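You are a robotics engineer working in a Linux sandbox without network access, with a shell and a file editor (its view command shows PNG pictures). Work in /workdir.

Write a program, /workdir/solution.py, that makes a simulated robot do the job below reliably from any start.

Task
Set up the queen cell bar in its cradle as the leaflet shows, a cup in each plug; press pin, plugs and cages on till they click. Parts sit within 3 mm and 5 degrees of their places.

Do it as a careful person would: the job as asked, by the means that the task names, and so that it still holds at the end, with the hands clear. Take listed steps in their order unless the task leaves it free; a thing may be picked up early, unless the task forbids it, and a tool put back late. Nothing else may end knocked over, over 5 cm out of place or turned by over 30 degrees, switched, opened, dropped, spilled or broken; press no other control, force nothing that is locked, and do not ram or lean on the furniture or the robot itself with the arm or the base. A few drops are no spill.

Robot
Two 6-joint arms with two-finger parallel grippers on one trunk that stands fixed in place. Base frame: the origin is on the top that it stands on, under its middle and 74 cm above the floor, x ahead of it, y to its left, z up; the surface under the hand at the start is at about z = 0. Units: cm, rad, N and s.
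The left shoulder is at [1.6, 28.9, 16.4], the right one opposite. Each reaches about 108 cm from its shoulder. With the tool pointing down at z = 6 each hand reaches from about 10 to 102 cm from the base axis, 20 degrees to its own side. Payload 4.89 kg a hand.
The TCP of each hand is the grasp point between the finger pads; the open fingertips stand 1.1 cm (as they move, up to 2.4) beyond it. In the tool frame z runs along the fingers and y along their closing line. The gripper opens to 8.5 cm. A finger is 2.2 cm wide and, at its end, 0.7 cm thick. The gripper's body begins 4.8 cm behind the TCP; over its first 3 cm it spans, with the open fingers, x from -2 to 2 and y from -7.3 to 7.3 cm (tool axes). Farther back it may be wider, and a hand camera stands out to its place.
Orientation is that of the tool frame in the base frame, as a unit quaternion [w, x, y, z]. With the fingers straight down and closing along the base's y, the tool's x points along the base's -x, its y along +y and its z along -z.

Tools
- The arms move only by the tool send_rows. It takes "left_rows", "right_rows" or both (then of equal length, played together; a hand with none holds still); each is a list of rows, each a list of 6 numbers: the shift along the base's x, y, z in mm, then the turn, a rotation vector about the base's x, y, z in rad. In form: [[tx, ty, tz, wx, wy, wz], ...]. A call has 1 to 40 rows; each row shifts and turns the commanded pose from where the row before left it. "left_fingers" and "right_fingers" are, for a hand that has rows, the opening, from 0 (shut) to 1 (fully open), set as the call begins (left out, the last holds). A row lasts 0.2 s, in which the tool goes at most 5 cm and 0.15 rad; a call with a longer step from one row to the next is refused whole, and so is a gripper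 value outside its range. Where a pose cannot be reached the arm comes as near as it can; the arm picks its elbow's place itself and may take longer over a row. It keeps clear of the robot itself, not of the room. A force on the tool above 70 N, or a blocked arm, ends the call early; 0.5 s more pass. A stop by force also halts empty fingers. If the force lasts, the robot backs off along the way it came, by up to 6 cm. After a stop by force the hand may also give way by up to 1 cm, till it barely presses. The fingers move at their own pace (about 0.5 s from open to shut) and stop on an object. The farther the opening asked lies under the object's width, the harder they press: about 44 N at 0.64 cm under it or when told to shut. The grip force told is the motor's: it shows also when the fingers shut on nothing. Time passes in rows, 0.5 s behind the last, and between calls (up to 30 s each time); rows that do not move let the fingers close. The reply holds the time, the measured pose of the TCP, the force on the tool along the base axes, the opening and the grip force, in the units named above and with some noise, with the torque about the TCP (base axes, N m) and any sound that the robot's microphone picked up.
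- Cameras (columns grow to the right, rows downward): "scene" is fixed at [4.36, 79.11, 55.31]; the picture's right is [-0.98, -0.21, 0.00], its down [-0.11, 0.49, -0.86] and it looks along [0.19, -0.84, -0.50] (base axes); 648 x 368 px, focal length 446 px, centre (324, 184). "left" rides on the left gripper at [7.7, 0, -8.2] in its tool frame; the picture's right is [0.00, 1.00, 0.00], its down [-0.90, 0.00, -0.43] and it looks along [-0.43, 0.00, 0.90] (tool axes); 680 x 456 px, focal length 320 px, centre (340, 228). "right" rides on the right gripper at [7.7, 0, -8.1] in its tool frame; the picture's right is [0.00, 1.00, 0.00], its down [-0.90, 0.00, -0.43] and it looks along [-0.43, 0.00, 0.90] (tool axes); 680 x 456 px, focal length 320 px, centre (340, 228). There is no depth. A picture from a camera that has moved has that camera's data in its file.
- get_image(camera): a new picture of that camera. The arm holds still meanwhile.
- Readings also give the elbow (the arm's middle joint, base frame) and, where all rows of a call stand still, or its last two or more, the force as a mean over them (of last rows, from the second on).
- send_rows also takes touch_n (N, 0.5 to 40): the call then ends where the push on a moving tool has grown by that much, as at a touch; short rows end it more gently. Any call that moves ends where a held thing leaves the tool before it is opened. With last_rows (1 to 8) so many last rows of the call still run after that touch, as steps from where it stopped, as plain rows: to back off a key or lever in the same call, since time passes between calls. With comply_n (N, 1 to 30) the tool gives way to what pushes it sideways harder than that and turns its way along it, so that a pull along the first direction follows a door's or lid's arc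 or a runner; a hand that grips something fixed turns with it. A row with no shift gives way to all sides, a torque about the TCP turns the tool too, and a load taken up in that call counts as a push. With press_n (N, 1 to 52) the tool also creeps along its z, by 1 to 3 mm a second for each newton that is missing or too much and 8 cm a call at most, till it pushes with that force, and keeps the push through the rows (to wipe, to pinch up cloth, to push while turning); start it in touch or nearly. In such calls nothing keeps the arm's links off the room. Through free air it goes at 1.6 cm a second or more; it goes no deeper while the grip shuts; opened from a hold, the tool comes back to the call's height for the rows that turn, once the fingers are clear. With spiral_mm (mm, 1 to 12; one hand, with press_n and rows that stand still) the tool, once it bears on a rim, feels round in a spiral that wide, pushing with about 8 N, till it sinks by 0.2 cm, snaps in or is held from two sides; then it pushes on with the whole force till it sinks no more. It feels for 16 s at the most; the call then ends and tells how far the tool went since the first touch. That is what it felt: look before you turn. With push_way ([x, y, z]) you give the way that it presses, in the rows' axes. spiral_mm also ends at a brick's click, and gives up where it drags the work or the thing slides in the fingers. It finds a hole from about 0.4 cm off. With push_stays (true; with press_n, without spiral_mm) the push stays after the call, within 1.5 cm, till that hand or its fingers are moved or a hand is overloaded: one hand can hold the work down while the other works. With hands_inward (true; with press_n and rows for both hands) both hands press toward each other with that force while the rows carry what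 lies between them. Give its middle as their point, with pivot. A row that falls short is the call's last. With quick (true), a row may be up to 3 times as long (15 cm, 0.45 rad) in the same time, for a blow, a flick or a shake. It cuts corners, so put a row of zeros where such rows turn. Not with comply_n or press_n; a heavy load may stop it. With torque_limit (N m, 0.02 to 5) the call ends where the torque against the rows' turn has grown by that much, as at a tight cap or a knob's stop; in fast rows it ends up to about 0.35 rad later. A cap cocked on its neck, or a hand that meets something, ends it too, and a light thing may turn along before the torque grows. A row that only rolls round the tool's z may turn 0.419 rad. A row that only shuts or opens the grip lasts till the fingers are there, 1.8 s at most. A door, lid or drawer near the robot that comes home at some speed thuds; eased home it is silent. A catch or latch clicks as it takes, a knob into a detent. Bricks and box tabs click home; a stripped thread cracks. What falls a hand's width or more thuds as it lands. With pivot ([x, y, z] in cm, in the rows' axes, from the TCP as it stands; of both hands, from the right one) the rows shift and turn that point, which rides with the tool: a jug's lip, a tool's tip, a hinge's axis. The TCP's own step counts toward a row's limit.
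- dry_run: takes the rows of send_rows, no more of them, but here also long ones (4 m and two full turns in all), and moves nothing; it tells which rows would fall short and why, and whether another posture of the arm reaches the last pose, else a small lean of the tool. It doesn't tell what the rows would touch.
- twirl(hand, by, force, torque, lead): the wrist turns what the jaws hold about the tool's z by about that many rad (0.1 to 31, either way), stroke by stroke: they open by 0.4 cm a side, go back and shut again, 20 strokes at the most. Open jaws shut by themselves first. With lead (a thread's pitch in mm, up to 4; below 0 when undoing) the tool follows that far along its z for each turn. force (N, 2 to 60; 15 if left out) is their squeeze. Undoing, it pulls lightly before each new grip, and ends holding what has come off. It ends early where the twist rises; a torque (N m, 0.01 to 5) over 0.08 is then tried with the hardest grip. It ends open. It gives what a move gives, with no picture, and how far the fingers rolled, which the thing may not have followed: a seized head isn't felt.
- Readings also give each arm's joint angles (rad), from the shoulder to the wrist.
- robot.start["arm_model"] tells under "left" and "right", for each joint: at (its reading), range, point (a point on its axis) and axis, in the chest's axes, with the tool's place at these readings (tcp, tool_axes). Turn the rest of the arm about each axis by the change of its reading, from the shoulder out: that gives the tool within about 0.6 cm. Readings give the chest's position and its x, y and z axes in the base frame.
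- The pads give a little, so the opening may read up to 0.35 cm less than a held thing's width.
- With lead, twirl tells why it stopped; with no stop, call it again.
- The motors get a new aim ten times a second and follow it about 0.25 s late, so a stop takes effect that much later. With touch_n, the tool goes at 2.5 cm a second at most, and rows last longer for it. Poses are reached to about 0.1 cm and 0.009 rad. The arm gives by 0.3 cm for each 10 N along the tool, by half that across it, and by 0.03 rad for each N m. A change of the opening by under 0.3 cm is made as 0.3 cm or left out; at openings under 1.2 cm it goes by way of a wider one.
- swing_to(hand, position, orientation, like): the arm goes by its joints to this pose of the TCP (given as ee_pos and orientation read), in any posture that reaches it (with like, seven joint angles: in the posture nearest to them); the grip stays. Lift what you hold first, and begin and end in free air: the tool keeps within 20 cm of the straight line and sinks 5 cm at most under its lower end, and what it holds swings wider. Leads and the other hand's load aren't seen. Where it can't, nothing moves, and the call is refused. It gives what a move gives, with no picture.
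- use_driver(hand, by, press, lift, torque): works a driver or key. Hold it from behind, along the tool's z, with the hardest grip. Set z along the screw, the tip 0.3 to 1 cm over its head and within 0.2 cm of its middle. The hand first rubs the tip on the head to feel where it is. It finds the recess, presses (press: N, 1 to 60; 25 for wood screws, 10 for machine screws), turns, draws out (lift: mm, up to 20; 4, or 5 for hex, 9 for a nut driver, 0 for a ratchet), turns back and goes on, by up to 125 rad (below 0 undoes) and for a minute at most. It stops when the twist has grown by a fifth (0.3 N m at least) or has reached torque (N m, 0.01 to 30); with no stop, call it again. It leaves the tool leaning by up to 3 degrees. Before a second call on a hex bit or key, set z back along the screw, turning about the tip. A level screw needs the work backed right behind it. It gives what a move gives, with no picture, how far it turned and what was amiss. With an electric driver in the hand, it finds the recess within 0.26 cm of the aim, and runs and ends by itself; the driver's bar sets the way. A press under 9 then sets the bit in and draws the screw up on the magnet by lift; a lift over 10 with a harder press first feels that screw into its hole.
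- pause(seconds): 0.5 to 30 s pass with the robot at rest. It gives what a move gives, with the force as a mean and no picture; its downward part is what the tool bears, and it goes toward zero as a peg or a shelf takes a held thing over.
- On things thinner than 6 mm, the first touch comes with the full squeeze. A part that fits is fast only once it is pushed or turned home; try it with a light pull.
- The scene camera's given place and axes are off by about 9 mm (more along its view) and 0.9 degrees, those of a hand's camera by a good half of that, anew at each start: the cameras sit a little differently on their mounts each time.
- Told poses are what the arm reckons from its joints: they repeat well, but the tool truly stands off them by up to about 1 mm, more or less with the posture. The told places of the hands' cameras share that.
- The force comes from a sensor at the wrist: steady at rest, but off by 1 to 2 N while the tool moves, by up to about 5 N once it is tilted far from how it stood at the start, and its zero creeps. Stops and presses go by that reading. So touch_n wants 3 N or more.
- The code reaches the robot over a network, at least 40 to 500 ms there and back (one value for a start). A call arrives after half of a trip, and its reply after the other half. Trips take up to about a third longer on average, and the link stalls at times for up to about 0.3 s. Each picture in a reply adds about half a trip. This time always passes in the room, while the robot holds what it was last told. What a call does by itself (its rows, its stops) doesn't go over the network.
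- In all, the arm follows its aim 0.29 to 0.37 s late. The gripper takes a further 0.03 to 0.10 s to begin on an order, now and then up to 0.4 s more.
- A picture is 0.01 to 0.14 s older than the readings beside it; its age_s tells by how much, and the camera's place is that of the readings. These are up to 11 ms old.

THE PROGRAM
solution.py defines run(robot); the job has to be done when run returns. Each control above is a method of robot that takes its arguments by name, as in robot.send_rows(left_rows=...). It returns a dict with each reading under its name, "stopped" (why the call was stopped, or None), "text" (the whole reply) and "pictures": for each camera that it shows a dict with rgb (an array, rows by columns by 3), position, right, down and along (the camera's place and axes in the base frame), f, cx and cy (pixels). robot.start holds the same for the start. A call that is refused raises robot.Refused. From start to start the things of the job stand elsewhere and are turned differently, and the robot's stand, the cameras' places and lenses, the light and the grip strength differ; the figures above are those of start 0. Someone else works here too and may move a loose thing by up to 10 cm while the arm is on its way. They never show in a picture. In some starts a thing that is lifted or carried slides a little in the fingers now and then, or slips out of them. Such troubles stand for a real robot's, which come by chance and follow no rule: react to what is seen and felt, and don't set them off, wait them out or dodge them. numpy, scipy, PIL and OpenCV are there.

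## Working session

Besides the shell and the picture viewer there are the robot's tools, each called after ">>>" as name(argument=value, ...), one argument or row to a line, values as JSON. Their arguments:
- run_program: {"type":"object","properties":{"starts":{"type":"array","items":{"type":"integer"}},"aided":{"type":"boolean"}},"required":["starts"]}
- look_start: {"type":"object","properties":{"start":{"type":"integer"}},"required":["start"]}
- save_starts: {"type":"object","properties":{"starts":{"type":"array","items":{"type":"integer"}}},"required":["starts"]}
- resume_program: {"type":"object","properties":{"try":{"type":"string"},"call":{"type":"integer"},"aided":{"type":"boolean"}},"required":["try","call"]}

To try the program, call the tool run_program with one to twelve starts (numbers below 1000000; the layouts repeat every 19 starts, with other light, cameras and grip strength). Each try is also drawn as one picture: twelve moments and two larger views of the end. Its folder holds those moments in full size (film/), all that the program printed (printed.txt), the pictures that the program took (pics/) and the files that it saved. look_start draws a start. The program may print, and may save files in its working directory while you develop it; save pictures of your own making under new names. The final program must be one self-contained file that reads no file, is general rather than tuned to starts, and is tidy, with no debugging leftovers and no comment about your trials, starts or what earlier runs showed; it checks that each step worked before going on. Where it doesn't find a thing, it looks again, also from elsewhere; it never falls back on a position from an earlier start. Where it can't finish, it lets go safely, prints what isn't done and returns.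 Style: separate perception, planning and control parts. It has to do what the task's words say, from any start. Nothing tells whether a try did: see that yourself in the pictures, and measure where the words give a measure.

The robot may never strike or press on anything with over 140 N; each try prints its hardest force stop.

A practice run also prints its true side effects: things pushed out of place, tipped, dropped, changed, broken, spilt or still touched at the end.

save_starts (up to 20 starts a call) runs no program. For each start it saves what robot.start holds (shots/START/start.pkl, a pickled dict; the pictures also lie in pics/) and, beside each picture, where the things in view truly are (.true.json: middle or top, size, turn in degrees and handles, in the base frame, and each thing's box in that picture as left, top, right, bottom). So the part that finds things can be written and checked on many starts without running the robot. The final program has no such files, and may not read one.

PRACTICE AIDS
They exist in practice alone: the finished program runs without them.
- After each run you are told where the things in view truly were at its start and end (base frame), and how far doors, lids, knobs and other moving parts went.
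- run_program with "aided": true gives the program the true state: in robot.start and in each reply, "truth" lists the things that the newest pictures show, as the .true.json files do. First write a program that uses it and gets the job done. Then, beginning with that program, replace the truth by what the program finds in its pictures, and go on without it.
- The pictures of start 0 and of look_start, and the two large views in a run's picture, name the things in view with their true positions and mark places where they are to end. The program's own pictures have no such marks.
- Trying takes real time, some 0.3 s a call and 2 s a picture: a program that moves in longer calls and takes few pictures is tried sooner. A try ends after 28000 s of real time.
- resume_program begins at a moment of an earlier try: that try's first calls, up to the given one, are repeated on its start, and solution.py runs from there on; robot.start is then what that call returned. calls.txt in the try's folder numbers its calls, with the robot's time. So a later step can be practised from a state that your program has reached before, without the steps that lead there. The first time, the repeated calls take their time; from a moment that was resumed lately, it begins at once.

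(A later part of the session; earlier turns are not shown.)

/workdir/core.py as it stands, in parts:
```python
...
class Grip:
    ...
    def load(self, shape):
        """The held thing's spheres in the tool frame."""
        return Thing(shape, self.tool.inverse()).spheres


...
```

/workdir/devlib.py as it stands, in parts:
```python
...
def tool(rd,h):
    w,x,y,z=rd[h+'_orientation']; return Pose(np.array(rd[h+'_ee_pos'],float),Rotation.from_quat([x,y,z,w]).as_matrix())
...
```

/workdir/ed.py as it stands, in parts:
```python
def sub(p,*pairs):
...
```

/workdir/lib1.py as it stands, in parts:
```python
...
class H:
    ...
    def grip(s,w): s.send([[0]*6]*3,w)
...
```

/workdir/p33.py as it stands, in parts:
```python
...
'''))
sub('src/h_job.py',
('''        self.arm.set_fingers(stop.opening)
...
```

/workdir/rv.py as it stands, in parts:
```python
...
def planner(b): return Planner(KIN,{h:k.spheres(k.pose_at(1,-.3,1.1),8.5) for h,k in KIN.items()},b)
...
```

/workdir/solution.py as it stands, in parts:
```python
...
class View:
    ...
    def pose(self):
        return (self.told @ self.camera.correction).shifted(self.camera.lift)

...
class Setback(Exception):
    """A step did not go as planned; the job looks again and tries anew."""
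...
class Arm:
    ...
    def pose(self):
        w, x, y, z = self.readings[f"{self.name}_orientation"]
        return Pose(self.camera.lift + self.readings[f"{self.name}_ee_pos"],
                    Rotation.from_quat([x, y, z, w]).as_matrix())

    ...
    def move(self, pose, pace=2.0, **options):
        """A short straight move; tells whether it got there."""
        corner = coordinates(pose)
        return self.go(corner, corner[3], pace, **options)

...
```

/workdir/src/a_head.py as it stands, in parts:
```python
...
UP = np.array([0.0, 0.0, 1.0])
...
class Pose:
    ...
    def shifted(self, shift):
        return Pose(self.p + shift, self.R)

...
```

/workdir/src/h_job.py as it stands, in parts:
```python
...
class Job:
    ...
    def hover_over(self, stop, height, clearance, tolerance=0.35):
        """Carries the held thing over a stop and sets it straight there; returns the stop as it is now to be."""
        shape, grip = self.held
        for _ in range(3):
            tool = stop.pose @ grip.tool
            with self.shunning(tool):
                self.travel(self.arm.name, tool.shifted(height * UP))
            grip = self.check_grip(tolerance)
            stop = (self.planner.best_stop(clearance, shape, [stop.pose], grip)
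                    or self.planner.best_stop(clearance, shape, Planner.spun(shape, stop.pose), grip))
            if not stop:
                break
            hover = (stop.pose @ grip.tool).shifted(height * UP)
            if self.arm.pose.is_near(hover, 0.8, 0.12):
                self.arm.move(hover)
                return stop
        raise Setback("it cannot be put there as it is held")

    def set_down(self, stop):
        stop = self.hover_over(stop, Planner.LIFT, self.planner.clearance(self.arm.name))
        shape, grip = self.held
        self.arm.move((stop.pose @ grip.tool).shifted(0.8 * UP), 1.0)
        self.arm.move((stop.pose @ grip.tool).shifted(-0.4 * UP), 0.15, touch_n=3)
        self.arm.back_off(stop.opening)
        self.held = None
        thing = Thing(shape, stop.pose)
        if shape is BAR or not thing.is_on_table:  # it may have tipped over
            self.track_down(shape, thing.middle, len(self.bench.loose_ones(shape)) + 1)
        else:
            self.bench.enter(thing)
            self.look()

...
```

```bash
cd /workdir && cat > p34.py <<'EOF'
from ed import sub
sub('src/h_job.py',
('''        self.arm.move((stop.pose @ grip.tool).shifted(0.8 * UP), 1.0)
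        self.arm.move((stop.pose @ grip.tool).shifted(-0.4 * UP), 0.15, touch_n=3)
''','''        tool = stop.pose @ grip.tool
        self.arm.move(tool.shifted(0.8 * UP), 1.0)
        self.arm.move(tool.shifted(-0.4 * UP), 0.15, touch_n=3)
        if self.arm.pose.p[2] > tool.p[2] + 1.2:
            self.planner.shunned.append(tool)
            raise Setback("it did not get down to the table")
'''))
EOF
python p34.py && python build.py && cp -r src src_037 && awk 'length>120' solution.py | wc -l; python -m pyflakes solution.py 2>&1 | head; grep -n -i -E "open\(|pickle|truth|debug|trial|start [0-9]|TODO|time\.sleep" solution.py; wc solution.py; cat src/a_head.py
```

```text
0
python3.13: No module named pyflakes
  2557  14693 124860 solution.py
"""Sets up the queen cell bar: bar into the cradle, then pin, plugs, cups and cages.

Lengths are in cm, angles in rad, forces in N.  The file has five parts:
shapes (what the things and the hand look like), perception (pictures to
poses), planning (grasps and paths that touch nothing), control (the arms)
and the job itself.
"""
import contextlib
import functools
import itertools
from dataclasses import dataclass

import cv2
import numpy as np
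from scipy.spatial import ConvexHull, cKDTree
from scipy.spatial.transform import Rotation

# =============================================================================
# Shapes
# =============================================================================

UP = np.array([0.0, 0.0, 1.0])
TOOL_DOWN = np.diag([-1.0, 1.0, -1.0])
UPRIGHT, LYING, INVERTED = 1, 0, -1  # stances, by the upward share of a thing's axis
LOCKED = 1e-4  # the spread of a fit's parameter that is not to change


def first(results):
    """The first of some results that is not None, or else None."""
    return next(filter(None, results), None)


def turn(vector):
    return Rotation.from_rotvec(vector).as_matrix()


def unit(vector):
    return vector / (np.linalg.norm(vector, axis=-1, keepdims=True) + 1e-12)


def wrap(angle):
    return (angle + np.pi) % (2 * np.pi) - np.pi


def heading(yaw):
    return np.array([np.cos(yaw), np.sin(yaw), 0.0])


def tool_axes(yaw, tilt=0.0, roll=0.0):
    """Tool orientation; a positive tilt raises the camera's side of the hand."""
    return Rotation.from_euler("ZYX", [yaw, tilt, roll]).as_matrix() @ TOOL_DOWN


def tool_angles(axes):
    return Rotation.from_matrix(axes @ TOOL_DOWN).as_euler("ZYX")


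@dataclass(eq=False)
class Pose:
    p: np.ndarray
    R: np.ndarray

    def __matmul__(self, other):
        return Pose(self.p + self.R @ other.p, self.R @ other.R)

    def inverse(self):
        return Pose(-self.R.T @ self.p, self.R.T)

    def apply(self, points):
        return points @ self.R.T + self.p

    def shifted(self, shift):
        return Pose(self.p + shift, self.R)

    def is_near(self, other, distance, angle):
        return np.linalg.norm(self.p - other.p) < distance and np.sum(self.R * other.R) > 1 + 2 * np.cos(angle)

    @property
    def axis(self):
        return self.R[:, 2]

    @property
    def yaw(self):
        return np.arctan2(self.R[1, 0], self.R[0, 0])


def level_pose(x, y, z, yaw=0.0):
    return Pose(np.array([x, y, z], float), turn(UP * yaw))


def axis_pose(foot, axis):
    """Pose of a round part from the middle of its foot and its axis."""
    z = unit(np.asarray(axis, float))
    y = unit(np.cross(UP, z)) if abs(z[2]) < 0.999 else unit(np.cross(z, [1.0, 0.0, 0.0]))
    return Pose(np.asarray(foot, float), np.column_stack([np.cross(y, z), y, z]))


def stacked(poses):
    return np.array([pose.p for pose in poses]), np.array([pose.R for pose in poses])


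def circle(x, radius, z, count):
    """Points and tangents of a level circle."""
    a = (np.arange(count) + 0.5) * 2 * np.pi / count
    c, s = np.cos(a), np.sin(a)
    return np.column_stack([x + radius * c, radius * s, np.full(count, z)]), np.column_stack([-s, c, 0 * c])


def segment(a, b, pitch):
    """Points and tangents of a straight edge, without its ends."""
    a, b = np.array(a, float), np.array(b, float)
    count = int(np.linalg.norm(b - a) / pitch) + 1
    t = 0.05 + 0.9 * (np.arange(count)[:, None] + 0.5) / count
    return a + t * (b - a), np.tile(unit(b - a), (count, 1))


def corners(box):
    return np.array(list(itertools.product(*zip(*box))), float)


class Shape:
    """Boxes (two corners) and upright cylinders (x, radius, from z, to z), with round edges (x, radius, z)."""

    def __init__(self, name, boxes=(), cylinders=(), rings=(), pitch=0.25):
        self.name, self.boxes, self.cylinders, self.pitch = name, boxes, cylinders, pitch
        self.solids = [corners(box) for box in boxes]
        self.solids += [np.vstack([circle(x, r, z, 24)[0] for z in ends]) for x, r, *ends in cylinders]
        self.rims = [segment(a, b, pitch) for box in boxes
                     for a, b in itertools.combinations(corners(box), 2) if np.sum(a != b) == 1]
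        self.rims += [circle(x, r, z, max(12, int(2 * np.pi * r / pitch))) for x, r, z in rings]
        self.cloud = self.surface_points()

    def surface_points(self, pitch=0.35):
        def steps(a, b):
            return np.linspace(a, b, int((b - a) / pitch) + 2)

        points = []
        for lo, hi in self.boxes:
            grid = np.stack(np.meshgrid(*map(steps, lo, hi)), axis=-1).reshape(-1, 3)
            points.append(grid[((grid == hi) | (grid == lo)).any(1)])
        for x, r, *ends in self.cylinders:
            rings = [(r, z) for z in steps(*ends)] + [(q, z) for q in steps(0, r)[:-1] for z in ends]
            points += [circle(x, q, z, int(2 * np.pi * q / pitch) + 2)[0] for q, z in rings]
        return np.vstack(points)

    def hides(self, points, eye):
        """Which points, in the shape's frame, the shape hides from the eye."""
        rays = eye - points
        rays[np.abs(rays) < 1e-9] = 1e-9
        hidden = np.zeros(len(points), bool)
        for lo, hi in self.boxes:
            a, b = (np.add(lo, 0.01) - points) / rays, (np.subtract(hi, 0.01) - points) / rays
            hidden |= np.minimum(a, b).max(1).clip(0) < np.maximum(a, b).min(1)
        square = (rays[:, :2] ** 2).sum(1)
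        for x, r, bottom, top in self.cylinders:
            offset = points[:, :2] - (x, 0)
            middle = -(offset * rays[:, :2]).sum(1) / square
            half = np.sqrt((middle ** 2 - ((offset ** 2).sum(1) - (r - 0.01) ** 2) / square).clip(0))
            a, b = (bottom - 0.001 - points[:, 2]) / rays[:, 2], (top - 0.002 - points[:, 2]) / rays[:, 2]
            enter, leave = np.maximum(np.minimum(a, b), middle - half), np.minimum(np.maximum(a, b), middle + half)
            hidden |= enter.clip(0.002) < leave
        return hidden

    def edges(self, eye):
        """Points and tangents of the edges and outlines that the eye can see."""
        lines = list(self.rims)
        for x, r, bottom, top in self.cylinders:
            bearing = np.arctan2(eye[1], eye[0] - x)
            spread = np.arccos(min(1, r / (np.hypot(eye[0] - x, eye[1]) + 1e-9)))
            for side in (bearing - spread, bearing + spread):
                foot = r * heading(side) + (x, 0, 0)
                lines.append(segment(foot + bottom * UP, foot + top * UP, self.pitch))
        points, tangents = (np.vstack(column) for column in zip(*lines))
        seen = ~self.hides(points, eye)
        return points[seen], tangents[seen]


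class RoundPart(Shape):
    """A small part, round about z, which runs from its foot to its top.

    profile: radius and z of its corners.  mouth: the same for its opening.
    band: from which z to which the fingers take it.  floor: the lowest z for
    a fingertip while it goes home.  home: its foot's height over the bar's
    underside when seated.  hover: how far over that it is clear of all.
    squeeze: how far under its width the fingers are set.  press: the force
    that seats it.  stances: how it can rest on the table, the usual way first.
    leans: further rests, aslant on two rims, that only a fall brings about.
    short: how far over home the fingers leave it, to be pressed on from above.
    traction: the most push, as a share of the grip force, where the fingers could slide far down it.
    """

    def __init__(self, name, colour, profile, mouth, band, floor, home, hover, squeeze, press, clicks, stances,
                 leans=(), short=0.0, traction=np.inf):
        self.profile, self.rests, self.traction = np.array(profile), stances + leans, traction
        self.radius, self.length = max(r for r, _ in profile), profile[-1][1]
        cylinders = [(0, min(a[0], b[0]), a[1], b[1]) for a, b in zip(profile, profile[1:]) if b[1] > a[1]]
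        super().__init__(name, cylinders=cylinders, rings=[(0, *ring) for ring in profile + mouth],
                         pitch=0.18 * self.radius)
        self.colour, self.band, self.floor, self.home, self.hover = colour, band, floor, home, hover
        self.squeeze, self.press, self.clicks, self.stances, self.short = squeeze, press, clicks, stances, short
        self.width = 2 * max(r for r, z in profile if z == band[1])
        self.middle = UP * self.length / 2
        self.is_slender = profile[0][0] < 0.5
        self.spheres = np.array([(0, 0, z, 1.15 * self.radius) for z in np.linspace(
            0.6 * self.radius, self.length - 0.6 * self.radius, round(self.length / self.radius))])

    def resting(self, stance, x, y, yaw=0.0):
        """Its pose on the table, given its middle and the bearing of its top."""
        level = np.sqrt(1 - stance ** 2)
        axis = level * heading(yaw) + stance * UP
        height = ((self.profile - (0, self.length / 2)) @ (level, -stance)).max()
        return axis_pose(np.array([x, y, height]) - axis * self.length / 2, axis)


class Bar(Shape):
    """The cell bar: x along it, z up from its underside."""

    RINGS = (-9.5, -3.5, 3.5, 9.5)
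    TIPPING = {LYING: np.radians(46), INVERTED: np.radians(126)}  # rolls from which it falls on toward upright

    def __init__(self):
        super().__init__("bar", boxes=[((-14.5, -1.25, 0), (14.5, 1.25, 1.0))],
                         cylinders=[(x, 1.25, 1.0, 1.8) for x in self.RINGS],
                         rings=[(x, *ring) for x in self.RINGS for ring in ((1.25, 1.0), (1.25, 1.8), (0.82, 1.8))]
                         + [(0, 0.3, 1.0)], pitch=0.4)
        self.colour, self.width, self.squeeze, self.press, self.clicks = "cream", 2.5, 0.7, 12, False
        self.floor, self.home, self.hover, self.short, self.traction = 0.15, 0.0, 3.0, 0.0, 0.5
        self.stances, self.rests = (UPRIGHT,), (UPRIGHT, LYING, INVERTED)
        self.middle, self.radius, self.length, self.is_slender = 0.5 * UP, 1.25, 1.8, False
        self.spheres = np.array([(x, y, 0.9, 1.0) for x in np.linspace(-13.7, 13.7, 24) for y in (-0.4, 0.4)])

    def rolled(self, roll, x, y, yaw):
        """Its pose when it touches the table rolled about its length, given its middle."""
        axes = turn(UP * yaw) @ turn((roll, 0, 0))
        return Pose((x, y, -(self.cloud @ axes[2]).min()) - axes @ self.middle * (1, 1, 0), axes)

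    def resting(self, stance, x, y, yaw=0.0):
        return self.rolled((1 - stance) * np.pi / 2, x, y, yaw)


class Leaflet:
    """The standing leaflet: x along its lower edge, y toward its reader."""

    def __init__(self):
        profile = np.array([(9.65, 0), (-3.9, 26.5), (-9.65, 0)])
        self.solids = [np.array([(x, y, z) for x in (-21, 21) for y, z in profile])]
        shares = np.linspace(0, 1, 40)[:, None]
        slopes = np.vstack([foot + shares * (profile[1] - foot) for foot in profile[::2]])
        ends = np.vstack([np.linspace(a, b, 20) for a, b in zip(slopes[:40], slopes[40:])])
        self.cloud = np.array([(x, *point) for x in np.linspace(-21, 21, 56) for point in slopes]
                              + [(x, *point) for x in (-21, 21) for point in ends])
        self.faces = ConvexHull(self.solids[0]).equations

    def hides(self, points, eye):
        """Which points lie behind the leaflet or are lost against its print."""
        slopes = (points - eye) @ self.faces[:, :3].T + 1e-9
        cuts = (1.2 - self.faces[:, 3] - self.faces[:, :3] @ eye) / slopes
        return np.where(slopes < 0, cuts, 0).max(1) < np.where(slopes > 0, cuts, np.inf).min(1)


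def cradle_boxes():
    boxes = [((-16.96, -3.78, 0.25), (16.96, 3.78, 1.0)), ((-14.54, -0.99, 1.0), (14.54, 0.99, 2.6))]
    for end in (1, -1):
        spans = [((14.54, -2.16), (15.95, 2.16)), ((12.62, 1.3), (14.54, 2.16)), ((12.62, -2.16), (14.54, -1.3))]
        for (x0, y0), (x1, y1) in spans:
            boxes.append(((min(end * x0, end * x1), y0, 1.0), (max(end * x0, end * x1), y1, 3.43)))
    return boxes


LEAFLET = Leaflet()
CRADLE = Shape("cradle", boxes=cradle_boxes(), pitch=0.6)
RAIL_TOP = 2.6
MAST_FOOT = Shape("mast's foot", boxes=[((-13, -2.8, 8.8), (7.6, 2.8, 10.8))],
                  cylinders=[(0, 5.0, 0, 5), (0, 3.8, 5, 9)]).surface_points(0.5)
BAR = Bar()
PIN = RoundPart("pin", "blue", [(0.18, 0), (0.29, 0.12), (0.29, 0.8), (0.79, 0.8), (0.79, 1.9), (0.68, 2.0)], [],
                band=(0.8, 1.9), floor=0.45, home=0.2, hover=3.0, squeeze=1.58, press=17, clicks=True,
                stances=(LYING, INVERTED), short=0.45)
PLUG = RoundPart("plug", "cream",
                 [(0.68, 0), (0.8, 0.12), (0.8, 0.7), (1.05, 0.7), (1.05, 1.55), (0.8, 1.55), (0.8, 2.2)],
                 [(0.5, 2.2)], band=(0.7, 1.55), floor=0.9, home=1.1, hover=3.0, squeeze=0.8, press=25, clicks=True,
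                 stances=(UPRIGHT, LYING, INVERTED), leans=(0.41,))
CUP = RoundPart("cup", "brown", [(0.36, 0), (0.47, 0.12), (0.47, 0.62), (0.59, 0.62), (0.59, 1.7)], [(0.43, 1.7)],
                band=(0.62, 1.7), floor=0.8, home=2.7, hover=3.0, squeeze=0.25, press=6, clicks=False,
                stances=(UPRIGHT, LYING, INVERTED))
CAGE = RoundPart("cage", "orange", [(1.5, 0), (1.5, 1.38), (1.43, 1.38), (1.43, 6.5), (1.43, 7.22)], [(1.3, 0)],
                 band=(1.38, 7.22), floor=3.6, home=1.0, hover=5.5, squeeze=0.7, press=25, clicks=True,
                 stances=(LYING, UPRIGHT, INVERTED), traction=0.5)


@dataclass(eq=False)
class Thing:
    shape: Shape
    pose: Pose
    detail: float = 0.0  # pixels per cm in the picture that the pose is from

    @property
    def stance(self):
        return int(np.sign(self.pose.axis[2])) if abs(self.pose.axis[2]) > 0.7 else LYING

    @property
    def is_usual(self):
        return self.stance == self.shape.stances[0]

    @property
    def is_overturned(self):
        return self.stance == INVERTED or self.shape is BAR and self.stance == LYING

    @property
    def is_on_table(self):
        return self.cloud[:, 2].min() < 0.2

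    @property
    def middle(self):
        return self.pose.apply(self.shape.middle)

    @property
    def cloud(self):
        return self.pose.apply(self.shape.cloud)

    @property
    def spheres(self):
        return np.column_stack([self.pose.apply(self.shape.spheres[:, :3]), self.shape.spheres[:, 3]])

    @property
    def flipped(self):
        return Thing(self.shape, axis_pose(self.pose.apply(2 * self.shape.middle), -self.pose.axis), self.detail)

    def is_like(self, other):
        return (self.shape is other.shape and np.linalg.norm(self.middle - other.middle) < 0.5
                and self.pose.axis @ other.pose.axis > 0.98)

    def overlaps(self, other):
        a, b = self.spheres[:, None], other.spheres
        return (np.linalg.norm(a[..., :3] - b[:, :3], axis=2) < 0.65 * (a[..., 3] + b[:, 3])).any()


def fingertip(opening):
    """How far the fingertips stand beyond the TCP; the fingers swing on parallel links."""
    return np.sqrt(5.7 ** 2 - (0.5 * opening - 0.65) ** 2) - 3.32


PAD_HALF_WIDTH = 1.1
FULL_OPENING = 8.5
CAMERA_MOUNT = Pose(np.array([7.7, 0.0, -8.1]), Rotation.from_euler("zyx", [np.pi / 2, -0.445, 0]).as_matrix())


def hand_spheres(opening):
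    """Rows of x, y, z, radius in the tool frame: (the two pads, the rest of the hand)."""
    tip, gap = fingertip(opening), opening / 2
    pads, rest = [], []
    for side in (1, -1):
        pads += [(x, side * (gap + y), tip, 0.0) for x in (-1.1, 0, 1.1) for y in (0, 0.72)]
        pads += [(x, side * (gap + 0.36), tip - z, 0.37) for x in (-0.75, 0, 0.75) for z in (0.37, 1, 1.7, 2.5, 3.3)]
        pads += [(x, side * (gap + y), tip - z, 0.55)
                 for x in (-0.3, 0.3) for y, z in ((0.7, 1.5), (0.9, 2.4), (1, 3.3))]
        joint, knuckle = np.array([gap + 1.5, tip - 4.8]), np.array([5.8, -7.4])
        for y, z in np.linspace(joint, knuckle, 4):
            rest += [(x, side * y, z, 1.5) for x in (-0.5, 0.5)]
        rest += [(0, side * 2.6, -6.9, 2.2), (0, side * 4.2, -9.2, 2.2)]
    rest += [(0, 0, -6.9, 2.2), (0, 0, -10.6, 4.0), (0, 0, -13.0, 4.2)]
    rest += [(8.4, 0, -9.6, 2.3), (5.3, 0, -11.3, 1.6), (-4.0, 0, -9.4, 1.9), (-4.0, 0, -11.6, 1.9)]
    return np.array(pads), np.array(rest)


def finger_solids(opening):
    """Corners, in the tool frame, of convex solids that cover the fingers and their links."""
    tip, gap = fingertip(opening), opening / 2
    solids = []
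    for side in ((1, 1, 1), (1, -1, 1)):
        pad = corners(((-1.15, gap, tip - 3.8), (1.15, gap + 0.75, tip)))
        back = corners(((-0.9, gap + 0.3, tip - 5.6), (0.9, gap + 2.0, tip - 2.6)))
        joint = corners(((-1.0, gap + 0.6, tip - 5.8), (1.0, gap + 2.3, tip - 4.1)))
        knuckle = corners(((-1.0, 4.8, -8.2), (1.0, 7.0, -6.6)))
        link = corners(((-2.0, 0.6, -8.2), (2.0, 2.4, -7.0)))
        finger = pad[::2], back, pad[1::2] * (0.7, 1, 1) + (0, 0.3, -0.6)
        solids += [np.vstack(parts) * side for parts in ((pad,), finger, (joint, knuckle), (joint, link))]
    return solids


BALL = unit(np.array([v for v in itertools.product((-1, 0, 1), repeat=3) if any(v)], float)) * 1.1
```

>>> run_program(
  starts=[93,94,95,96,97,98,99,100,101,102,103,104],
)

```text
start 93: the program ran to its end; ended at 985 s after 580 calls; force stops 0; side effects: none; picture: runs/037_start93/film.png
truly, at the start (base frame, cm): cell bar middle [16.6, -16.3, 0.9], turned 34.0 degrees; cell cup middle [34.8, 3.7, 0.9], turned 74.0 degrees; cell cup middle [58.9, 9.7, 0.9], turned 46.0 degrees; cell cup middle [31.7, 16.5, 0.9], turned 7.0 degrees; cell cup middle [17.8, 13.5, 0.9], turned -110.0 degrees; cup plug middle [48.7, 8.4, 1.1], turned -104.0 degrees; queen cage middle [28.6, -68.7, 1.5], turned -156.0 degrees; cup plug middle [35.3, 23.2, 1.1], turned 5.0 degrees; queen cage middle [38.4, -51.7, 1.5], turned 14.0 degrees; cup plug middle [29.5, 10.5, 1.1], turned -26.0 degrees; queen cage middle [46.6, -17.0, 1.5], turned 109.0 degrees; cup plug middle [47.3, -24.7, 1.1], turned 138.0 degrees; queen cage middle [45.8, -38.1, 1.5], turned 46.0 degrees; year pin middle [47.4, -47.2, 0.8], turned 103.0 degrees; leaflet middle [64.5,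 -19.8, 13.3], turned -91.0 degrees
truly, at the end (base frame, cm): cell bar middle [37.5, -20.0, 3.5], turned 90.0 degrees; queen cage middle [37.5, -29.5, 7.2], turned -46.0 degrees; queen cage middle [37.5, -23.5, 7.2], turned 47.0 degrees; queen cage middle [37.5, -16.5, 7.2], turned 39.0 degrees; cup plug middle [37.5, -10.5, 4.8], turned 168.0 degrees; queen cage middle [37.5, -10.5, 7.2], turned 62.0 degrees; year pin middle [37.5, -20.0, 3.8], turned -105.0 degrees
While seating a plug: the fingers shut to 1.28 cm on what should be 2.10 cm wide.
The cell bar is set up.

start 94: the program ran to its end; ended at 685 s after 466 calls; force stops 0; side effects: none; picture: runs/037_start94/film.png
truly, at the start (base frame, cm): cell bar middle [32.3, 12.7, 0.9], turned 80.0 degrees; cell cup middle [47.3, 15.5, 0.9], turned 45.0 degrees; cell cup middle [44.5, -10.8, 0.9], turned -37.0 degrees; cup plug middle [57.6, 30.7, 1.1], turned 104.0 degrees; queen cage middle [48.6, -25.7, 1.5], turned 14.0 degrees; cup plug middle [47.2, 1.8, 1.1], turned -87.0 degrees; queen cage middle [37.8, -30.0, 1.5], turned -30.0 degrees; cup plug middle [23.0, -3.6, 1.1], turned -35.0 degrees; queen cage middle [50.7, -35.6, 1.5], turned 84.0 degrees; cup plug middle [16.0, 33.6, 1.1], turned -36.0 degrees; queen cage middle [37.6, -39.5, 1.5], turned -44.0 degrees; year pin middle [57.9, -32.9, 0.8], turned 43.0 degrees; leaflet middle [66.6, -1.8, 13.3], turned -93.0 degrees
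truly, at the end (base frame, cm): cell bar middle [37.5, -10.0, 3.5], turned 90.0 degrees; queen cage middle [37.5, -0.5, 7.2], turned 103.0 degrees; queen cage middle [37.5, -6.5, 7.2], turned 29.0 degrees; cup plug middle [37.5, -19.5, 4.8], turned -80.0 degrees; queen cage middle [37.5, -19.5, 7.2], turned 29.0 degrees; queen cage middle [37.5, -13.5, 7.2], turned 28.0 degrees; year pin middle [37.5, -10.0, 3.8], turned 67.0 degrees
The cell bar is set up.

start 95: the program ran to its end; ended at 790 s after 529 calls; force stops 0; side effects: none; picture: runs/037_start95/film.png
truly, at the start (base frame, cm): cell bar middle [21.9, -23.5, 0.9], turned 77.0 degrees; cell cup middle [48.3, 0.6, 0.9], turned -151.0 degrees; cell cup middle [47.1, 9.3, 0.9], turned 25.0 degrees; cup plug middle [17.1, 4.7, 1.1], turned 133.0 degrees; queen cage middle [51.1, -25.8, 1.5], turned -92.0 degrees; cup plug middle [29.3, 35.8, 1.1], turned -63.0 degrees; queen cage middle [32.6, -23.8, 1.5], turned -165.0 degrees; queen cage middle [58.0, -29.9, 1.5], turned -69.0 degrees; cup plug middle [43.4, 16.0, 1.1], turned -178.0 degrees; queen cage middle [27.4, -46.1, 1.5], turned -34.0 degrees; year pin middle [41.7, -35.8, 0.8], turned -63.0 degrees; leaflet middle [65.7, -0.8, 13.3], turned -85.0 degrees
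truly, at the end (base frame, cm): cell bar middle [37.5, 0.0, 3.5], turned 90.0 degrees; cell cup middle [37.6, -3.5, 6.2], turned 179.0 degrees; cell cup middle [37.5, -9.5, 6.2], turned 10.0 degrees; cell cup middle [37.6, 3.5, 6.2], turned -79.0 degrees; cell cup middle [37.5, 9.5, 6.2], turned 104.0 degrees; cup plug middle [37.5, -9.5, 4.8], turned 133.0 degrees; queen cage middle [37.5, -3.5, 7.2], turned 44.0 degrees; cup plug middle [37.5, 3.5, 4.8], turned -94.0 degrees; queen cage middle [37.5, 9.5, 7.2], turned 45.0 degrees; cup plug middle [37.5, 9.5, 4.8], turned -154.0 degrees; queen cage middle [37.5, -9.5, 7.2], turned 30.0 degrees; cup plug middle [37.5, -3.5, 4.8], turned 109.0 degrees; queen cage middle [37.5, 3.5, 7.2], turned -179.0 degrees; year pin middle [37.5, 0.0, 3.8], turned -93.0 degrees
While seating a cup: the fingers shut to 0.96 cm on what should be 1.18 cm wide.
The cell bar is set up.

start 96: the program ran to its end; ended at 829 s after 516 calls; force stops 0; side effects: none; picture: runs/037_start96/film.png
truly, at the start (base frame, cm): cell bar middle [12.4, -19.2, 0.9], turned -163.0 degrees; cell cup middle [23.7, -0.8, 0.9], turned -51.0 degrees; cell cup middle [35.3, 13.5, 0.9], turned -173.0 degrees; cell cup middle [30.1, -22.3, 0.9], turned 59.0 degrees; cell cup middle [34.5, 21.2, 0.9], turned 53.0 degrees; cup plug middle [47.2, 19.4, 1.1], turned -22.0 degrees; queen cage middle [46.9, -44.6, 1.5], turned 159.0 degrees; cup plug middle [31.7, -13.8, 1.1], turned 36.0 degrees; queen cage middle [19.0, -30.2, 1.5], turned 70.0 degrees; cup plug middle [47.3, -2.1, 1.1], turned -142.0 degrees; queen cage middle [48.9, -57.2, 1.5], turned -11.0 degrees; cup plug middle [46.8, -28.5, 1.1], turned -84.0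 degrees; queen cage middle [33.6, -38.4, 1.5], turned -19.0 degrees; leaflet middle [66.0, -15.2, 13.3], turned -86.0 degrees
truly, at the end (base frame, cm): cell bar middle [37.5, -20.0, 3.5], turned 90.0 degrees; cell cup middle [37.5, -29.5, 6.2], turned 43.0 degrees; queen cage middle [37.5, -29.5, 7.2], turned -28.0 degrees; cup plug middle [37.5, -10.5, 4.8], turned 36.0 degrees; queen cage middle [37.5, -23.5, 7.2], turned 29.0 degrees; cup plug middle [37.5, -23.5, 4.8], turned -97.0 degrees; queen cage middle [37.5, -16.5, 7.2], turned 45.0 degrees; cup plug middle [37.5, -29.5, 4.8], turned -84.0 degrees; queen cage middle [37.5, -10.5, 7.2], turned 90.0 degrees; year pin middle [37.5, -20.0, 3.8], turned -54.0 degrees
The cell bar is set up.

start 97: the program ran to its end; ended at 883 s after 518 calls; force stops 0; side effects: none; picture: runs/037_start97/film.png
truly, at the start (base frame, cm): cell bar middle [29.5, -9.6, 0.9], turned -96.0 degrees; cell cup middle [35.2, 27.3, 0.9], turned 179.0 degrees; cell cup middle [14.5, 18.3, 0.9], turned -156.0 degrees; cell cup middle [14.4, -0.8, 0.9], turned -142.0 degrees; cell cup middle [50.7, 26.0, 0.9], turned 65.0 degrees; cup plug middle [26.0, 16.7, 1.1], turned 78.0 degrees; queen cage middle [23.8, -30.8, 1.5], turned 42.0 degrees; cup plug middle [25.6, 21.7, 1.1], turned -88.0 degrees; queen cage middle [18.8, -12.6, 1.5], turned 46.0 degrees; cup plug middle [20.6, -2.3, 1.1], turned 69.0 degrees; queen cage middle [22.8, -45.7, 1.5], turned -70.0 degrees; cup plug middle [45.3, 29.2, 1.1], turned -167.0 degrees; queen cage middle [43.0, -4.2, 1.5], turned 94.0 degrees; year pin middle [37.3, -39.1, 0.8], turned -56.0 degrees; leaflet middle [65.4, -2.3, 13.3], turned -91.0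 degrees
truly, at the end (base frame, cm): cell bar middle [37.5, -5.0, 3.5], turned -90.0 degrees; cell cup middle [37.6, -14.5, 6.2], turned 135.0 degrees; cell cup middle [37.5, 4.5, 6.2], turned 172.0 degrees; cell cup middle [37.5, -1.5, 6.2], turned -37.0 degrees; cell cup middle [37.5, -8.5, 6.2], turned 20.0 degrees; cup plug middle [37.5, -1.5, 4.8], turned 32.0 degrees; queen cage middle [37.5, -8.5, 7.2], turned 46.0 degrees; cup plug middle [37.5, -8.5, 4.8], turned -149.0 degrees; queen cage middle [37.5, -14.5, 7.2], turned 178.0 degrees; cup plug middle [37.5, 4.5, 4.8], turned 68.0 degrees; queen cage middle [37.5, -1.5, 7.2], turned 164.0 degrees; cup plug middle [37.5, -14.5, 4.8], turned 133.0 degrees; queen cage middle [37.5, 4.5, 7.2], turned -4.0 degrees; year pin middle [37.5, -5.0, 3.8], turned -92.0 degrees
The cell bar is set up.

start 98: the program ran to its end; ended at 765 s after 477 calls; force stops 0; side effects: none; picture: runs/037_start98/film.png
truly, at the start (base frame, cm): cell bar middle [43.5, -24.4, 0.9], turned -90.0 degrees; cell cup middle [42.9, 27.3, 0.9], turned 112.0 degrees; cup plug middle [2.7, 12.4, 1.1], turned 78.0 degrees; queen cage middle [33.0, -30.6, 1.5], turned 57.0 degrees; cup plug middle [52.0, 37.5, 1.1], turned -162.0 degrees; queen cage middle [10.4, -10.6, 1.5], turned -150.0 degrees; cup plug middle [29.2, 25.5, 1.1], turned 119.0 degrees; cup plug middle [43.9, -3.6, 1.1], turned 8.0 degrees; queen cage middle [19.3, -25.8, 1.5], turned 83.0 degrees; leaflet middle [58.5, -8.9, 13.3], turned -87.0 degrees
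truly, at the end (base frame, cm): cell bar middle [32.5, -5.0, 3.5], turned -90.0 degrees; cell cup middle [32.5, -14.5, 6.2], turned 67.0 degrees; queen cage middle [32.5, -8.5, 7.2], turned 44.0 degrees; queen cage middle [32.5, -1.5, 7.2], turned 85.0 degrees; queen cage middle [32.5, 4.5, 7.2], turned 44.0 degrees; queen cage middle [32.5, -14.5, 7.2], turned 43.0 degrees; year pin middle [32.5, -5.0, 3.8], turned -77.0 degrees
The cell bar is set up.

start 99: the program ran to its end; ended at 776 s after 488 calls; force stops 0; side effects: none; picture: runs/037_start99/film.png
truly, at the start (base frame, cm): cell bar middle [22.6, -12.1, 0.9], turned 62.0 degrees; cell cup middle [55.7, 19.1, 0.9], turned 100.0 degrees; cup plug middle [24.7, 5.6, 1.1], turned -41.0 degrees; queen cage middle [44.3, -16.1, 1.5], turned 60.0 degrees; cup plug middle [30.2, 9.2, 1.1], turned 129.0 degrees; queen cage middle [31.1, -44.3, 1.5], turned 159.0 degrees; cup plug middle [38.0, 25.7, 1.1], turned 116.0 degrees; queen cage middle [43.1, -28.8, 1.5], turned 12.0 degrees; cup plug middle [23.4, 15.5, 1.1], turned -111.0 degrees; queen cage middle [45.5, -38.7, 1.5], turned 172.0 degrees; year pin middle [24.9, -32.8, 0.8], turned -72.0 degrees; leaflet middle [63.9, -19.5, 13.3], turned -96.0 degrees
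truly, at the end (base frame, cm): cell bar middle [37.5, -10.0, 3.5], turned 90.0 degrees; cell cup middle [37.5, -0.5, 6.2], turned 16.0 degrees; cell cup middle [37.5, -6.5, 6.2], turned 27.0 degrees; queen cage middle [37.5, -13.5, 7.2], turned 29.0 degrees; cup plug middle [37.5, -6.5, 4.8], turned 110.0 degrees; queen cage middle [37.5, -0.5, 7.2], turned 56.0 degrees; cup plug middle [37.5, -0.5, 4.8], turned 72.0 degrees; queen cage middle [37.5, -6.5, 7.2], turned 179.0 degrees; queen cage middle [37.5, -19.5, 7.2], turned -58.0 degrees; year pin middle [37.5, -10.0, 3.8], turned 90.0 degrees
The cell bar is set up.

start 100: the program ran to its end; ended at 962 s after 561 calls; force stops 0; side effects: none; picture: runs/037_start100/film.png
truly, at the start (base frame, cm): cell bar middle [23.5, 5.4, 0.9], turned 79.0 degrees; cell cup middle [41.5, 5.1, 0.9], turned -69.0 degrees; cup plug middle [43.6, 31.0, 1.1], turned 52.0 degrees; queen cage middle [31.8, -34.2, 1.5], turned -110.0 degrees; cup plug middle [26.2, 31.0, 1.1], turned -150.0 degrees; queen cage middle [19.8, -17.3, 1.5], turned -5.0 degrees; cup plug middle [47.2, 22.5, 1.1], turned -116.0 degrees; queen cage middle [8.4, -6.7, 1.5], turned 84.0 degrees; cup plug middle [14.9, 3.6, 1.1], turned 111.0 degrees; queen cage middle [38.2, -25.1, 1.5], turned 18.0 degrees; leaflet middle [57.6, -3.1, 13.3], turned -98.0 degrees
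truly, at the end (base frame, cm): cell bar middle [32.5, -5.0, 3.5], turned 90.0 degrees; cell cup middle [32.5, -14.5, 6.2], turned -82.0 degrees; cell cup middle [32.5, -1.5, 6.2], turned 28.0 degrees; cell cup middle [32.5, -8.5, 6.2], turned -124.0 degrees; cup plug middle [32.5, -8.5, 4.8], turned 65.0 degrees; queen cage middle [32.5, -1.5, 7.2], turned 49.0 degrees; queen cage middle [32.5, -14.5, 7.2], turned -63.0 degrees; cup plug middle [32.5, -14.5, 4.8], turned -162.0 degrees; queen cage middle [32.5, 4.5, 7.2], turned 63.0 degrees; queen cage middle [32.5, -8.5, 7.2], turned 59.0 degrees; year pin middle [32.5, -5.0, 3.8], turned -1.0 degrees
The cell bar is set up.

start 101: the program ran to its end; ended at 874 s after 575 calls; force stops 0; side effects: none; picture: runs/037_start101/film.png
truly, at the start (base frame, cm): cell bar middle [20.1, 0.2, 0.9], turned -98.0 degrees; cell cup middle [49.0, -3.6, 0.9], turned -100.0 degrees; cup plug middle [49.1, 24.9, 1.1], turned -51.0 degrees; queen cage middle [28.6, -11.0, 1.5], turned -110.0 degrees; cup plug middle [44.6, 26.0, 1.1], turned 12.0 degrees; queen cage middle [38.5, -23.5, 1.5], turned 51.0 degrees; cup plug middle [37.4, 22.5, 1.1], turned 95.0 degrees; cup plug middle [47.1, 12.3, 1.1], turned -55.0 degrees; queen cage middle [49.6, -20.2, 1.5], turned -94.0 degrees; year pin middle [42.6, -14.9, 0.8], turned -18.0 degrees; leaflet middle [64.7, 6.6, 13.3], turned -95.0 degrees
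truly, at the end (base frame, cm): cell bar middle [37.5, 0.0, 3.5], turned -90.0 degrees; cell cup middle [37.5, -9.5, 6.2], turned -114.0 degrees; cell cup middle [37.6, -3.4, 6.2], turned 79.0 degrees; cell cup middle [37.5, 3.5, 6.2], turned 171.0 degrees; cell cup middle [37.6, 9.5, 6.2], turned 138.0 degrees; cup plug middle [37.5, -3.4, 4.8], turned -125.0 degrees; queen cage middle [37.5, 3.5, 7.2], turned 167.0 degrees; cup plug middle [37.5, -9.5, 4.8], turned -48.0 degrees; queen cage middle [37.5, -3.5, 7.2], turned 77.0 degrees; cup plug middle [37.5, 9.5, 4.8], turned 66.0 degrees; queen cage middle [37.5, 9.5, 7.2], turned 4.0 degrees; cup plug middle [37.5, 3.5, 4.8], turned -115.0 degrees; queen cage middle [37.5, -9.5, 7.2], turned 27.0 degrees; year pin middle [37.5, 0.0, 3.8], turned 82.0 degrees
While seating a cage: the right arm fell short (stopped in row 4 (right hand): the held thing left the tool; the commanded pose is now the measured one).
The cell bar is set up.

start 102: the program ran to its end; ended at 771 s after 528 calls; force stops 0; side effects: none; picture: runs/037_start102/film.png
truly, at the start (base frame, cm): cell bar middle [22.2, 19.7, 0.9], turned -100.0 degrees; cell cup middle [54.0, -8.7, 0.9], turned -116.0 degrees; cell cup middle [46.1, 4.1, 0.9], turned 126.0 degrees; cell cup middle [48.1, -1.0, 0.9], turned 98.0 degrees; cup plug middle [34.9, 25.4, 1.1], turned 143.0 degrees; queen cage middle [21.0, -11.1, 1.5], turned 29.0 degrees; cup plug middle [30.6, 1.9, 1.1], turned 93.0 degrees; queen cage middle [51.7, -16.3, 1.5], turned 134.0 degrees; cup plug middle [45.3, 32.3, 1.1], turned 29.0 degrees; queen cage middle [44.3, -7.2, 1.5], turned 64.0 degrees; cup plug middle [30.1, -18.9, 1.1], turned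 163.0 degrees; queen cage middle [36.9, -41.6, 1.5], turned 167.0 degrees; year pin middle [50.8, -38.1, 0.8], turned 92.0 degrees; leaflet middle [68.1, -12.6, 13.3], turned -89.0 degrees; top bar middle [49.9, 50.5, 0.9], turned -90.0 degrees; top bar middle [44.6, 50.5, 0.9], turned -90.0 degrees
truly, at the end (base frame, cm): cell bar middle [37.5, -10.0, 3.5], turned -90.0 degrees; cell cup middle [37.5, -0.5, 6.2], turned -86.0 degrees; cell cup middle [37.6, -6.5, 6.2], turned 126.0 degrees; cell cup middle [37.6, -19.4, 6.2], turned 83.0 degrees; queen cage middle [37.5, -13.5, 7.2], turned 164.0 degrees; cup plug middle [37.5, -0.5, 4.8], turned 138.0 degrees; queen cage middle [37.5, -19.5, 7.2], turned -45.0 degrees; queen cage middle [37.5, -6.5, 7.2], turned 29.0 degrees; cup plug middle [37.5, -13.5, 4.8], turned -138.0 degrees; queen cage middle [37.5, -0.5, 7.2], turned 46.0 degrees; year pin middle [37.5, -10.0, 3.8], turned -88.0 degrees
The cell bar is set up.

start 103: the program ran to its end; ended at 779 s after 512 calls; force stops 0; side effects: none; picture: runs/037_start103/film.png
truly, at the start (base frame, cm): cell bar middle [21.4, -15.1, 0.9], turned 102.0 degrees; cell cup middle [48.3, 29.8, 0.9], turned 106.0 degrees; cell cup middle [47.0, 35.8, 0.9], turned -50.0 degrees; cup plug middle [8.5, -3.2, 1.1], turned 170.0 degrees; queen cage middle [41.1, -16.6, 1.5], turned 77.0 degrees; cup plug middle [47.1, 12.7, 1.1], turned 152.0 degrees; queen cage middle [19.4, -35.0, 1.5], turned -179.0 degrees; cup plug middle [21.6, 6.0, 1.1], turned -68.0 degrees; queen cage middle [44.3, -26.2, 1.5], turned 24.0 degrees; cup plug middle [16.9, 16.2, 1.1], turned 166.0 degrees; queen cage middle [39.5, 0.3, 1.5], turned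 -68.0 degrees; year pin middle [35.7, -28.0, 0.8], turned 51.0 degrees; leaflet middle [61.8, 1.0, 13.3], turned -93.0 degrees; top bar middle [44.9, 60.5, 0.9], turned -90.0 degrees
truly, at the end (base frame, cm): cell bar middle [32.5, 0.0, 3.5], turned 90.0 degrees; cell cup middle [32.5, -9.5, 6.2], turned 92.0 degrees; cell cup middle [32.5, -3.5, 6.2], turned 35.0 degrees; cell cup middle [32.5, 9.5, 6.2], turned -154.0 degrees; cell cup middle [32.5, 3.5, 6.2], turned -63.0 degrees; cup plug middle [32.5, 9.5, 4.8], turned -145.0 degrees; queen cage middle [32.5, -9.5, 7.2], turned 28.0 degrees; cup plug middle [32.5, -9.5, 4.8], turned 167.0 degrees; queen cage middle [32.5, 9.5, 7.2], turned 41.0 degrees; cup plug middle [32.5, -3.5, 4.8], turned -53.0 degrees; queen cage middle [32.5, 3.5, 7.2], turned 60.0 degrees; cup plug middle [32.5, 3.5, 4.8], turned -179.0 degrees; queen cage middle [32.5, -3.5, 7.2], turned 45.0 degrees; year pin middle [32.5, 0.0, 3.8], turned -51.0 degrees
While seating a bar: it is not where it was seen.
The cell bar is set up.

start 104: the program ran to its end; ended at 912 s after 477 calls; force stops 0; side effects: none; picture: runs/037_start104/film.png
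truly, at the start (base frame, cm): cell bar middle [13.9, -3.5, 0.9], turned -111.0 degrees; cell cup middle [46.0, 27.0, 0.9], turned -30.0 degrees; cell cup middle [27.8, 10.0, 0.9], turned -69.0 degrees; cell cup middle [26.9, 18.5, 0.9], turned -176.0 degrees; cell cup middle [50.5, -6.4, 0.9], turned 101.0 degrees; cup plug middle [27.1, 41.5, 1.1], turned 136.0 degrees; queen cage middle [50.3, -24.1, 1.5], turned 2.0 degrees; cup plug middle [53.0, 28.3, 1.1], turned -177.0 degrees; cup plug middle [35.8, 35.3, 1.1], turned 175.0 degrees; queen cage middle [46.0, 12.6, 1.5], turned 38.0 degrees; cup plug middle [32.1, 20.9, 1.1], turned -127.0 degrees; queen cage middle [41.5, -20.9, 1.5], turned -80.0 degrees; year pin middle [42.6, -13.8, 0.8], turned -151.0 degrees; leaflet middle [66.8, 8.9, 13.3], turned -90.0 degrees
truly, at the end (base frame, cm): cell bar middle [37.5, 0.0, 3.5], turned -90.0 degrees; cell cup middle [37.5, -9.5, 6.2], turned -76.0 degrees; cell cup middle [37.5, -3.5, 6.2], turned -81.0 degrees; cell cup middle [37.5, 9.5, 6.2], turned -176.0 degrees; cell cup middle [37.5, 3.5, 6.2], turned 103.0 degrees; cup plug middle [37.5, 9.5, 4.8], turned 118.0 degrees; queen cage middle [37.5, -3.5, 7.2], turned 62.0 degrees; cup plug middle [37.5, -3.5, 4.8], turned 109.0 degrees; queen cage middle [37.5, 9.5, 7.2], turned 42.0 degrees; cup plug middle [37.5, 3.5, 4.8], turned 84.0 degrees; queen cage middle [37.5, -9.5, 7.2], turned 76.0 degrees; cup plug middle [37.5, -9.5, 4.8], turned -172.0 degrees; queen cage middle [37.5, 3.5, 7.2], turned 47.0 degrees; year pin middle [37.5, 0.0, 3.8], turned -91.0 degrees
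The cell bar is set up.
```

View /workdir/runs/037_start93/film.png

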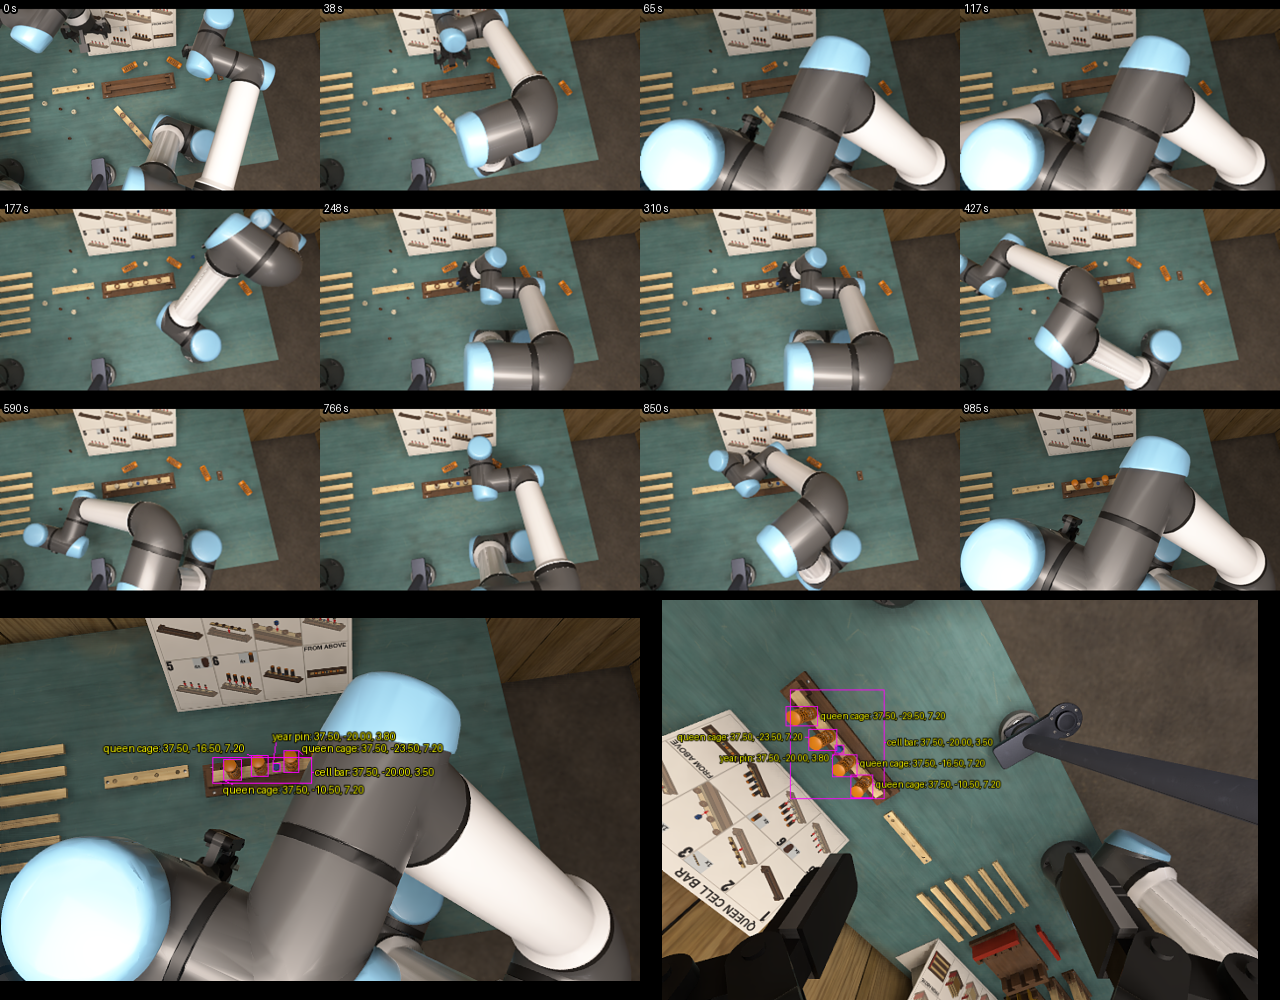

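```bash
cd /workdir; ls runs/037_start93 runs/037_start93/film; ls runs/037_start93/pics | grep png | tr '\n' ' '; echo; grep -n -i -E "finger|get_image" runs/037_start93/calls.txt | sed -n 1,12p | cut -c1-200
```

```text
runs/037_start93:
calls.txt
film
film.png
pics
printed.txt
solution.py

runs/037_start93/film:
00_0s.png
01_38s.png
02_65s.png
03_117s.png
04_177s.png
05_248s.png
06_310s.png
07_427s.png
08_590s.png
09_766s.png
10_850s.png
11_985s.png
000_left.png 000_right.png 000_scene.png 008_left.png 012_left.png 015_left.png 019_left.png 025_right.png 028_right.png 032_right.png 035_right.png 039_right.png 042_right.png 046_right.png 051_right.png 054_right.png 058_right.png 064_left.png 068_left.png 072_left.png 076_left.png 079_left.png 084_left.png 100_left.png 118_left.png 121_left.png 125_left.png 132_right.png 143_right.png 237_right.png 250_right.png 263_right.png 266_right.png 276_right.png 286_right.png 299_right.png 311_right.png 323_right.png 337_right.png 349_right.png 364_right.png 379_right.png 390_right.png 393_right.png 404_right.png 413_right.png 416_right.png 431_right.png 443_right.png 447_right.png 459_right.png 471_right.png 480_right.png 491_right.png 503_right.png 516_right.png 530_right.png 543_right.png 555_right.png 571_right.png 587_right.png 600_right.png 612_right.png 625_right.png 628_right.png 631_right.png 
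7:7 10.5 s get_image
10:10 13.3 s get_image
13:13 16.6 s get_image
16:16 19.0 s get_image
21:21 26.8 s get_image
24:24 29.2 s get_image
27:27 32.5 s get_image
30:30 35.0 s get_image
33:33 38.7 s get_image
36:36 41.2 s get_image
39:39 45.0 s get_image
43:43 52.8 s get_image
```

```bash
cd /workdir && cat > t43.py <<'EOF'
# crops of the cradle: the last picture that shows the whole bar before the first cage is on, and the end
import sys,glob,json,os,cv2,numpy as np
run=sys.argv[1]; rows=[]
C={}
for a in sys.argv[2:]:
    s,x,y=a.split(','); C[s]=(float(x),float(y))
def proj(j,P):
    d=P-np.array(j['position']); z=d@np.array(j['along'])
    return np.column_stack([j['cx']+j['f']*(d@np.array(j['right']))/z,j['cy']+j['f']*(d@np.array(j['down']))/z]),z
for s,(x,y) in C.items():
    F=sorted([f for f in glob.glob(f'runs/{run}_start{s}/pics/*.png') if not os.path.basename(f).startswith('000')],key=lambda f:int(os.path.basename(f).split('_')[0]))
    row=[]
    for dy in (-9.5,-3.5,3.5,9.5):
        P=np.array([[x,y+dy,6.2],[x,y+dy,9.5],[x,y+dy,7.6]]); best=None
        for i,f in enumerate(F):
            if i<len(F)-22: continue
            j=json.load(open(f[:-4]+'.json')); j=j.get('camera',j) if isinstance(j.get('camera'),dict) else j
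            uv,z=proj(j,P)
            if z.min()<5 or not(25<uv[0,0]<655 and 25<uv[0,1]<(430 if abs(uv[0,0]-340)>230 else 250)): continue
            im=cv2.imread(f); w=int(2.2*j['f']/z[0]); u,v=uv[0].astype(int)
            crop=cv2.getRectSubPix(im,(2*w,2*w),(float(u),float(v))); h=cv2.cvtColor(crop,cv2.COLOR_BGR2HSV)
            orange=((h[...,0]>8)&(h[...,0]<22)&(h[...,1]>170)&(h[...,2]>130)).mean()
            if orange<.03 and z[0]<30: best=(crop,f)
        c=cv2.resize(best[0],(130,130),interpolation=cv2.INTER_CUBIC) if best else np.zeros((130,130,3),np.uint8)
        cv2.putText(c,f"{s} {os.path.basename(best[1])[:3] if best else ''}",(2,12),0,.4,(0,255,255),1); row.append(c)
    rows.append(np.hstack(row))
while len(rows)%3: rows.append(0*rows[0])
cv2.imwrite('v/m.jpg',np.vstack([np.hstack(rows[i:i+3]) for i in range(0,len(rows),3)]))
EOF
cat runs/037_start93/pics/480_right.json | head -c 600; python t43.py 037 93,37.5,-20 94,37.5,-10 95,37.5,0 96,37.5,-20 97,37.5,-5 98,32.5,-5 99,37.5,-10 100,32.5,-5 101,37.5,0 102,37.5,-10 103,32.5,0 104,37.5,0
```

```text
{"position": [16.6, -74.37, 11.05], "right": [-0.4375, 0.8993, 0.0029], "down": [0.4474, 0.2149, 0.8681], "along": [0.78, 0.381, -0.4964], "f": 320.5, "cx": 340.0, "cy": 228.0, "age_s": 0.046}
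```

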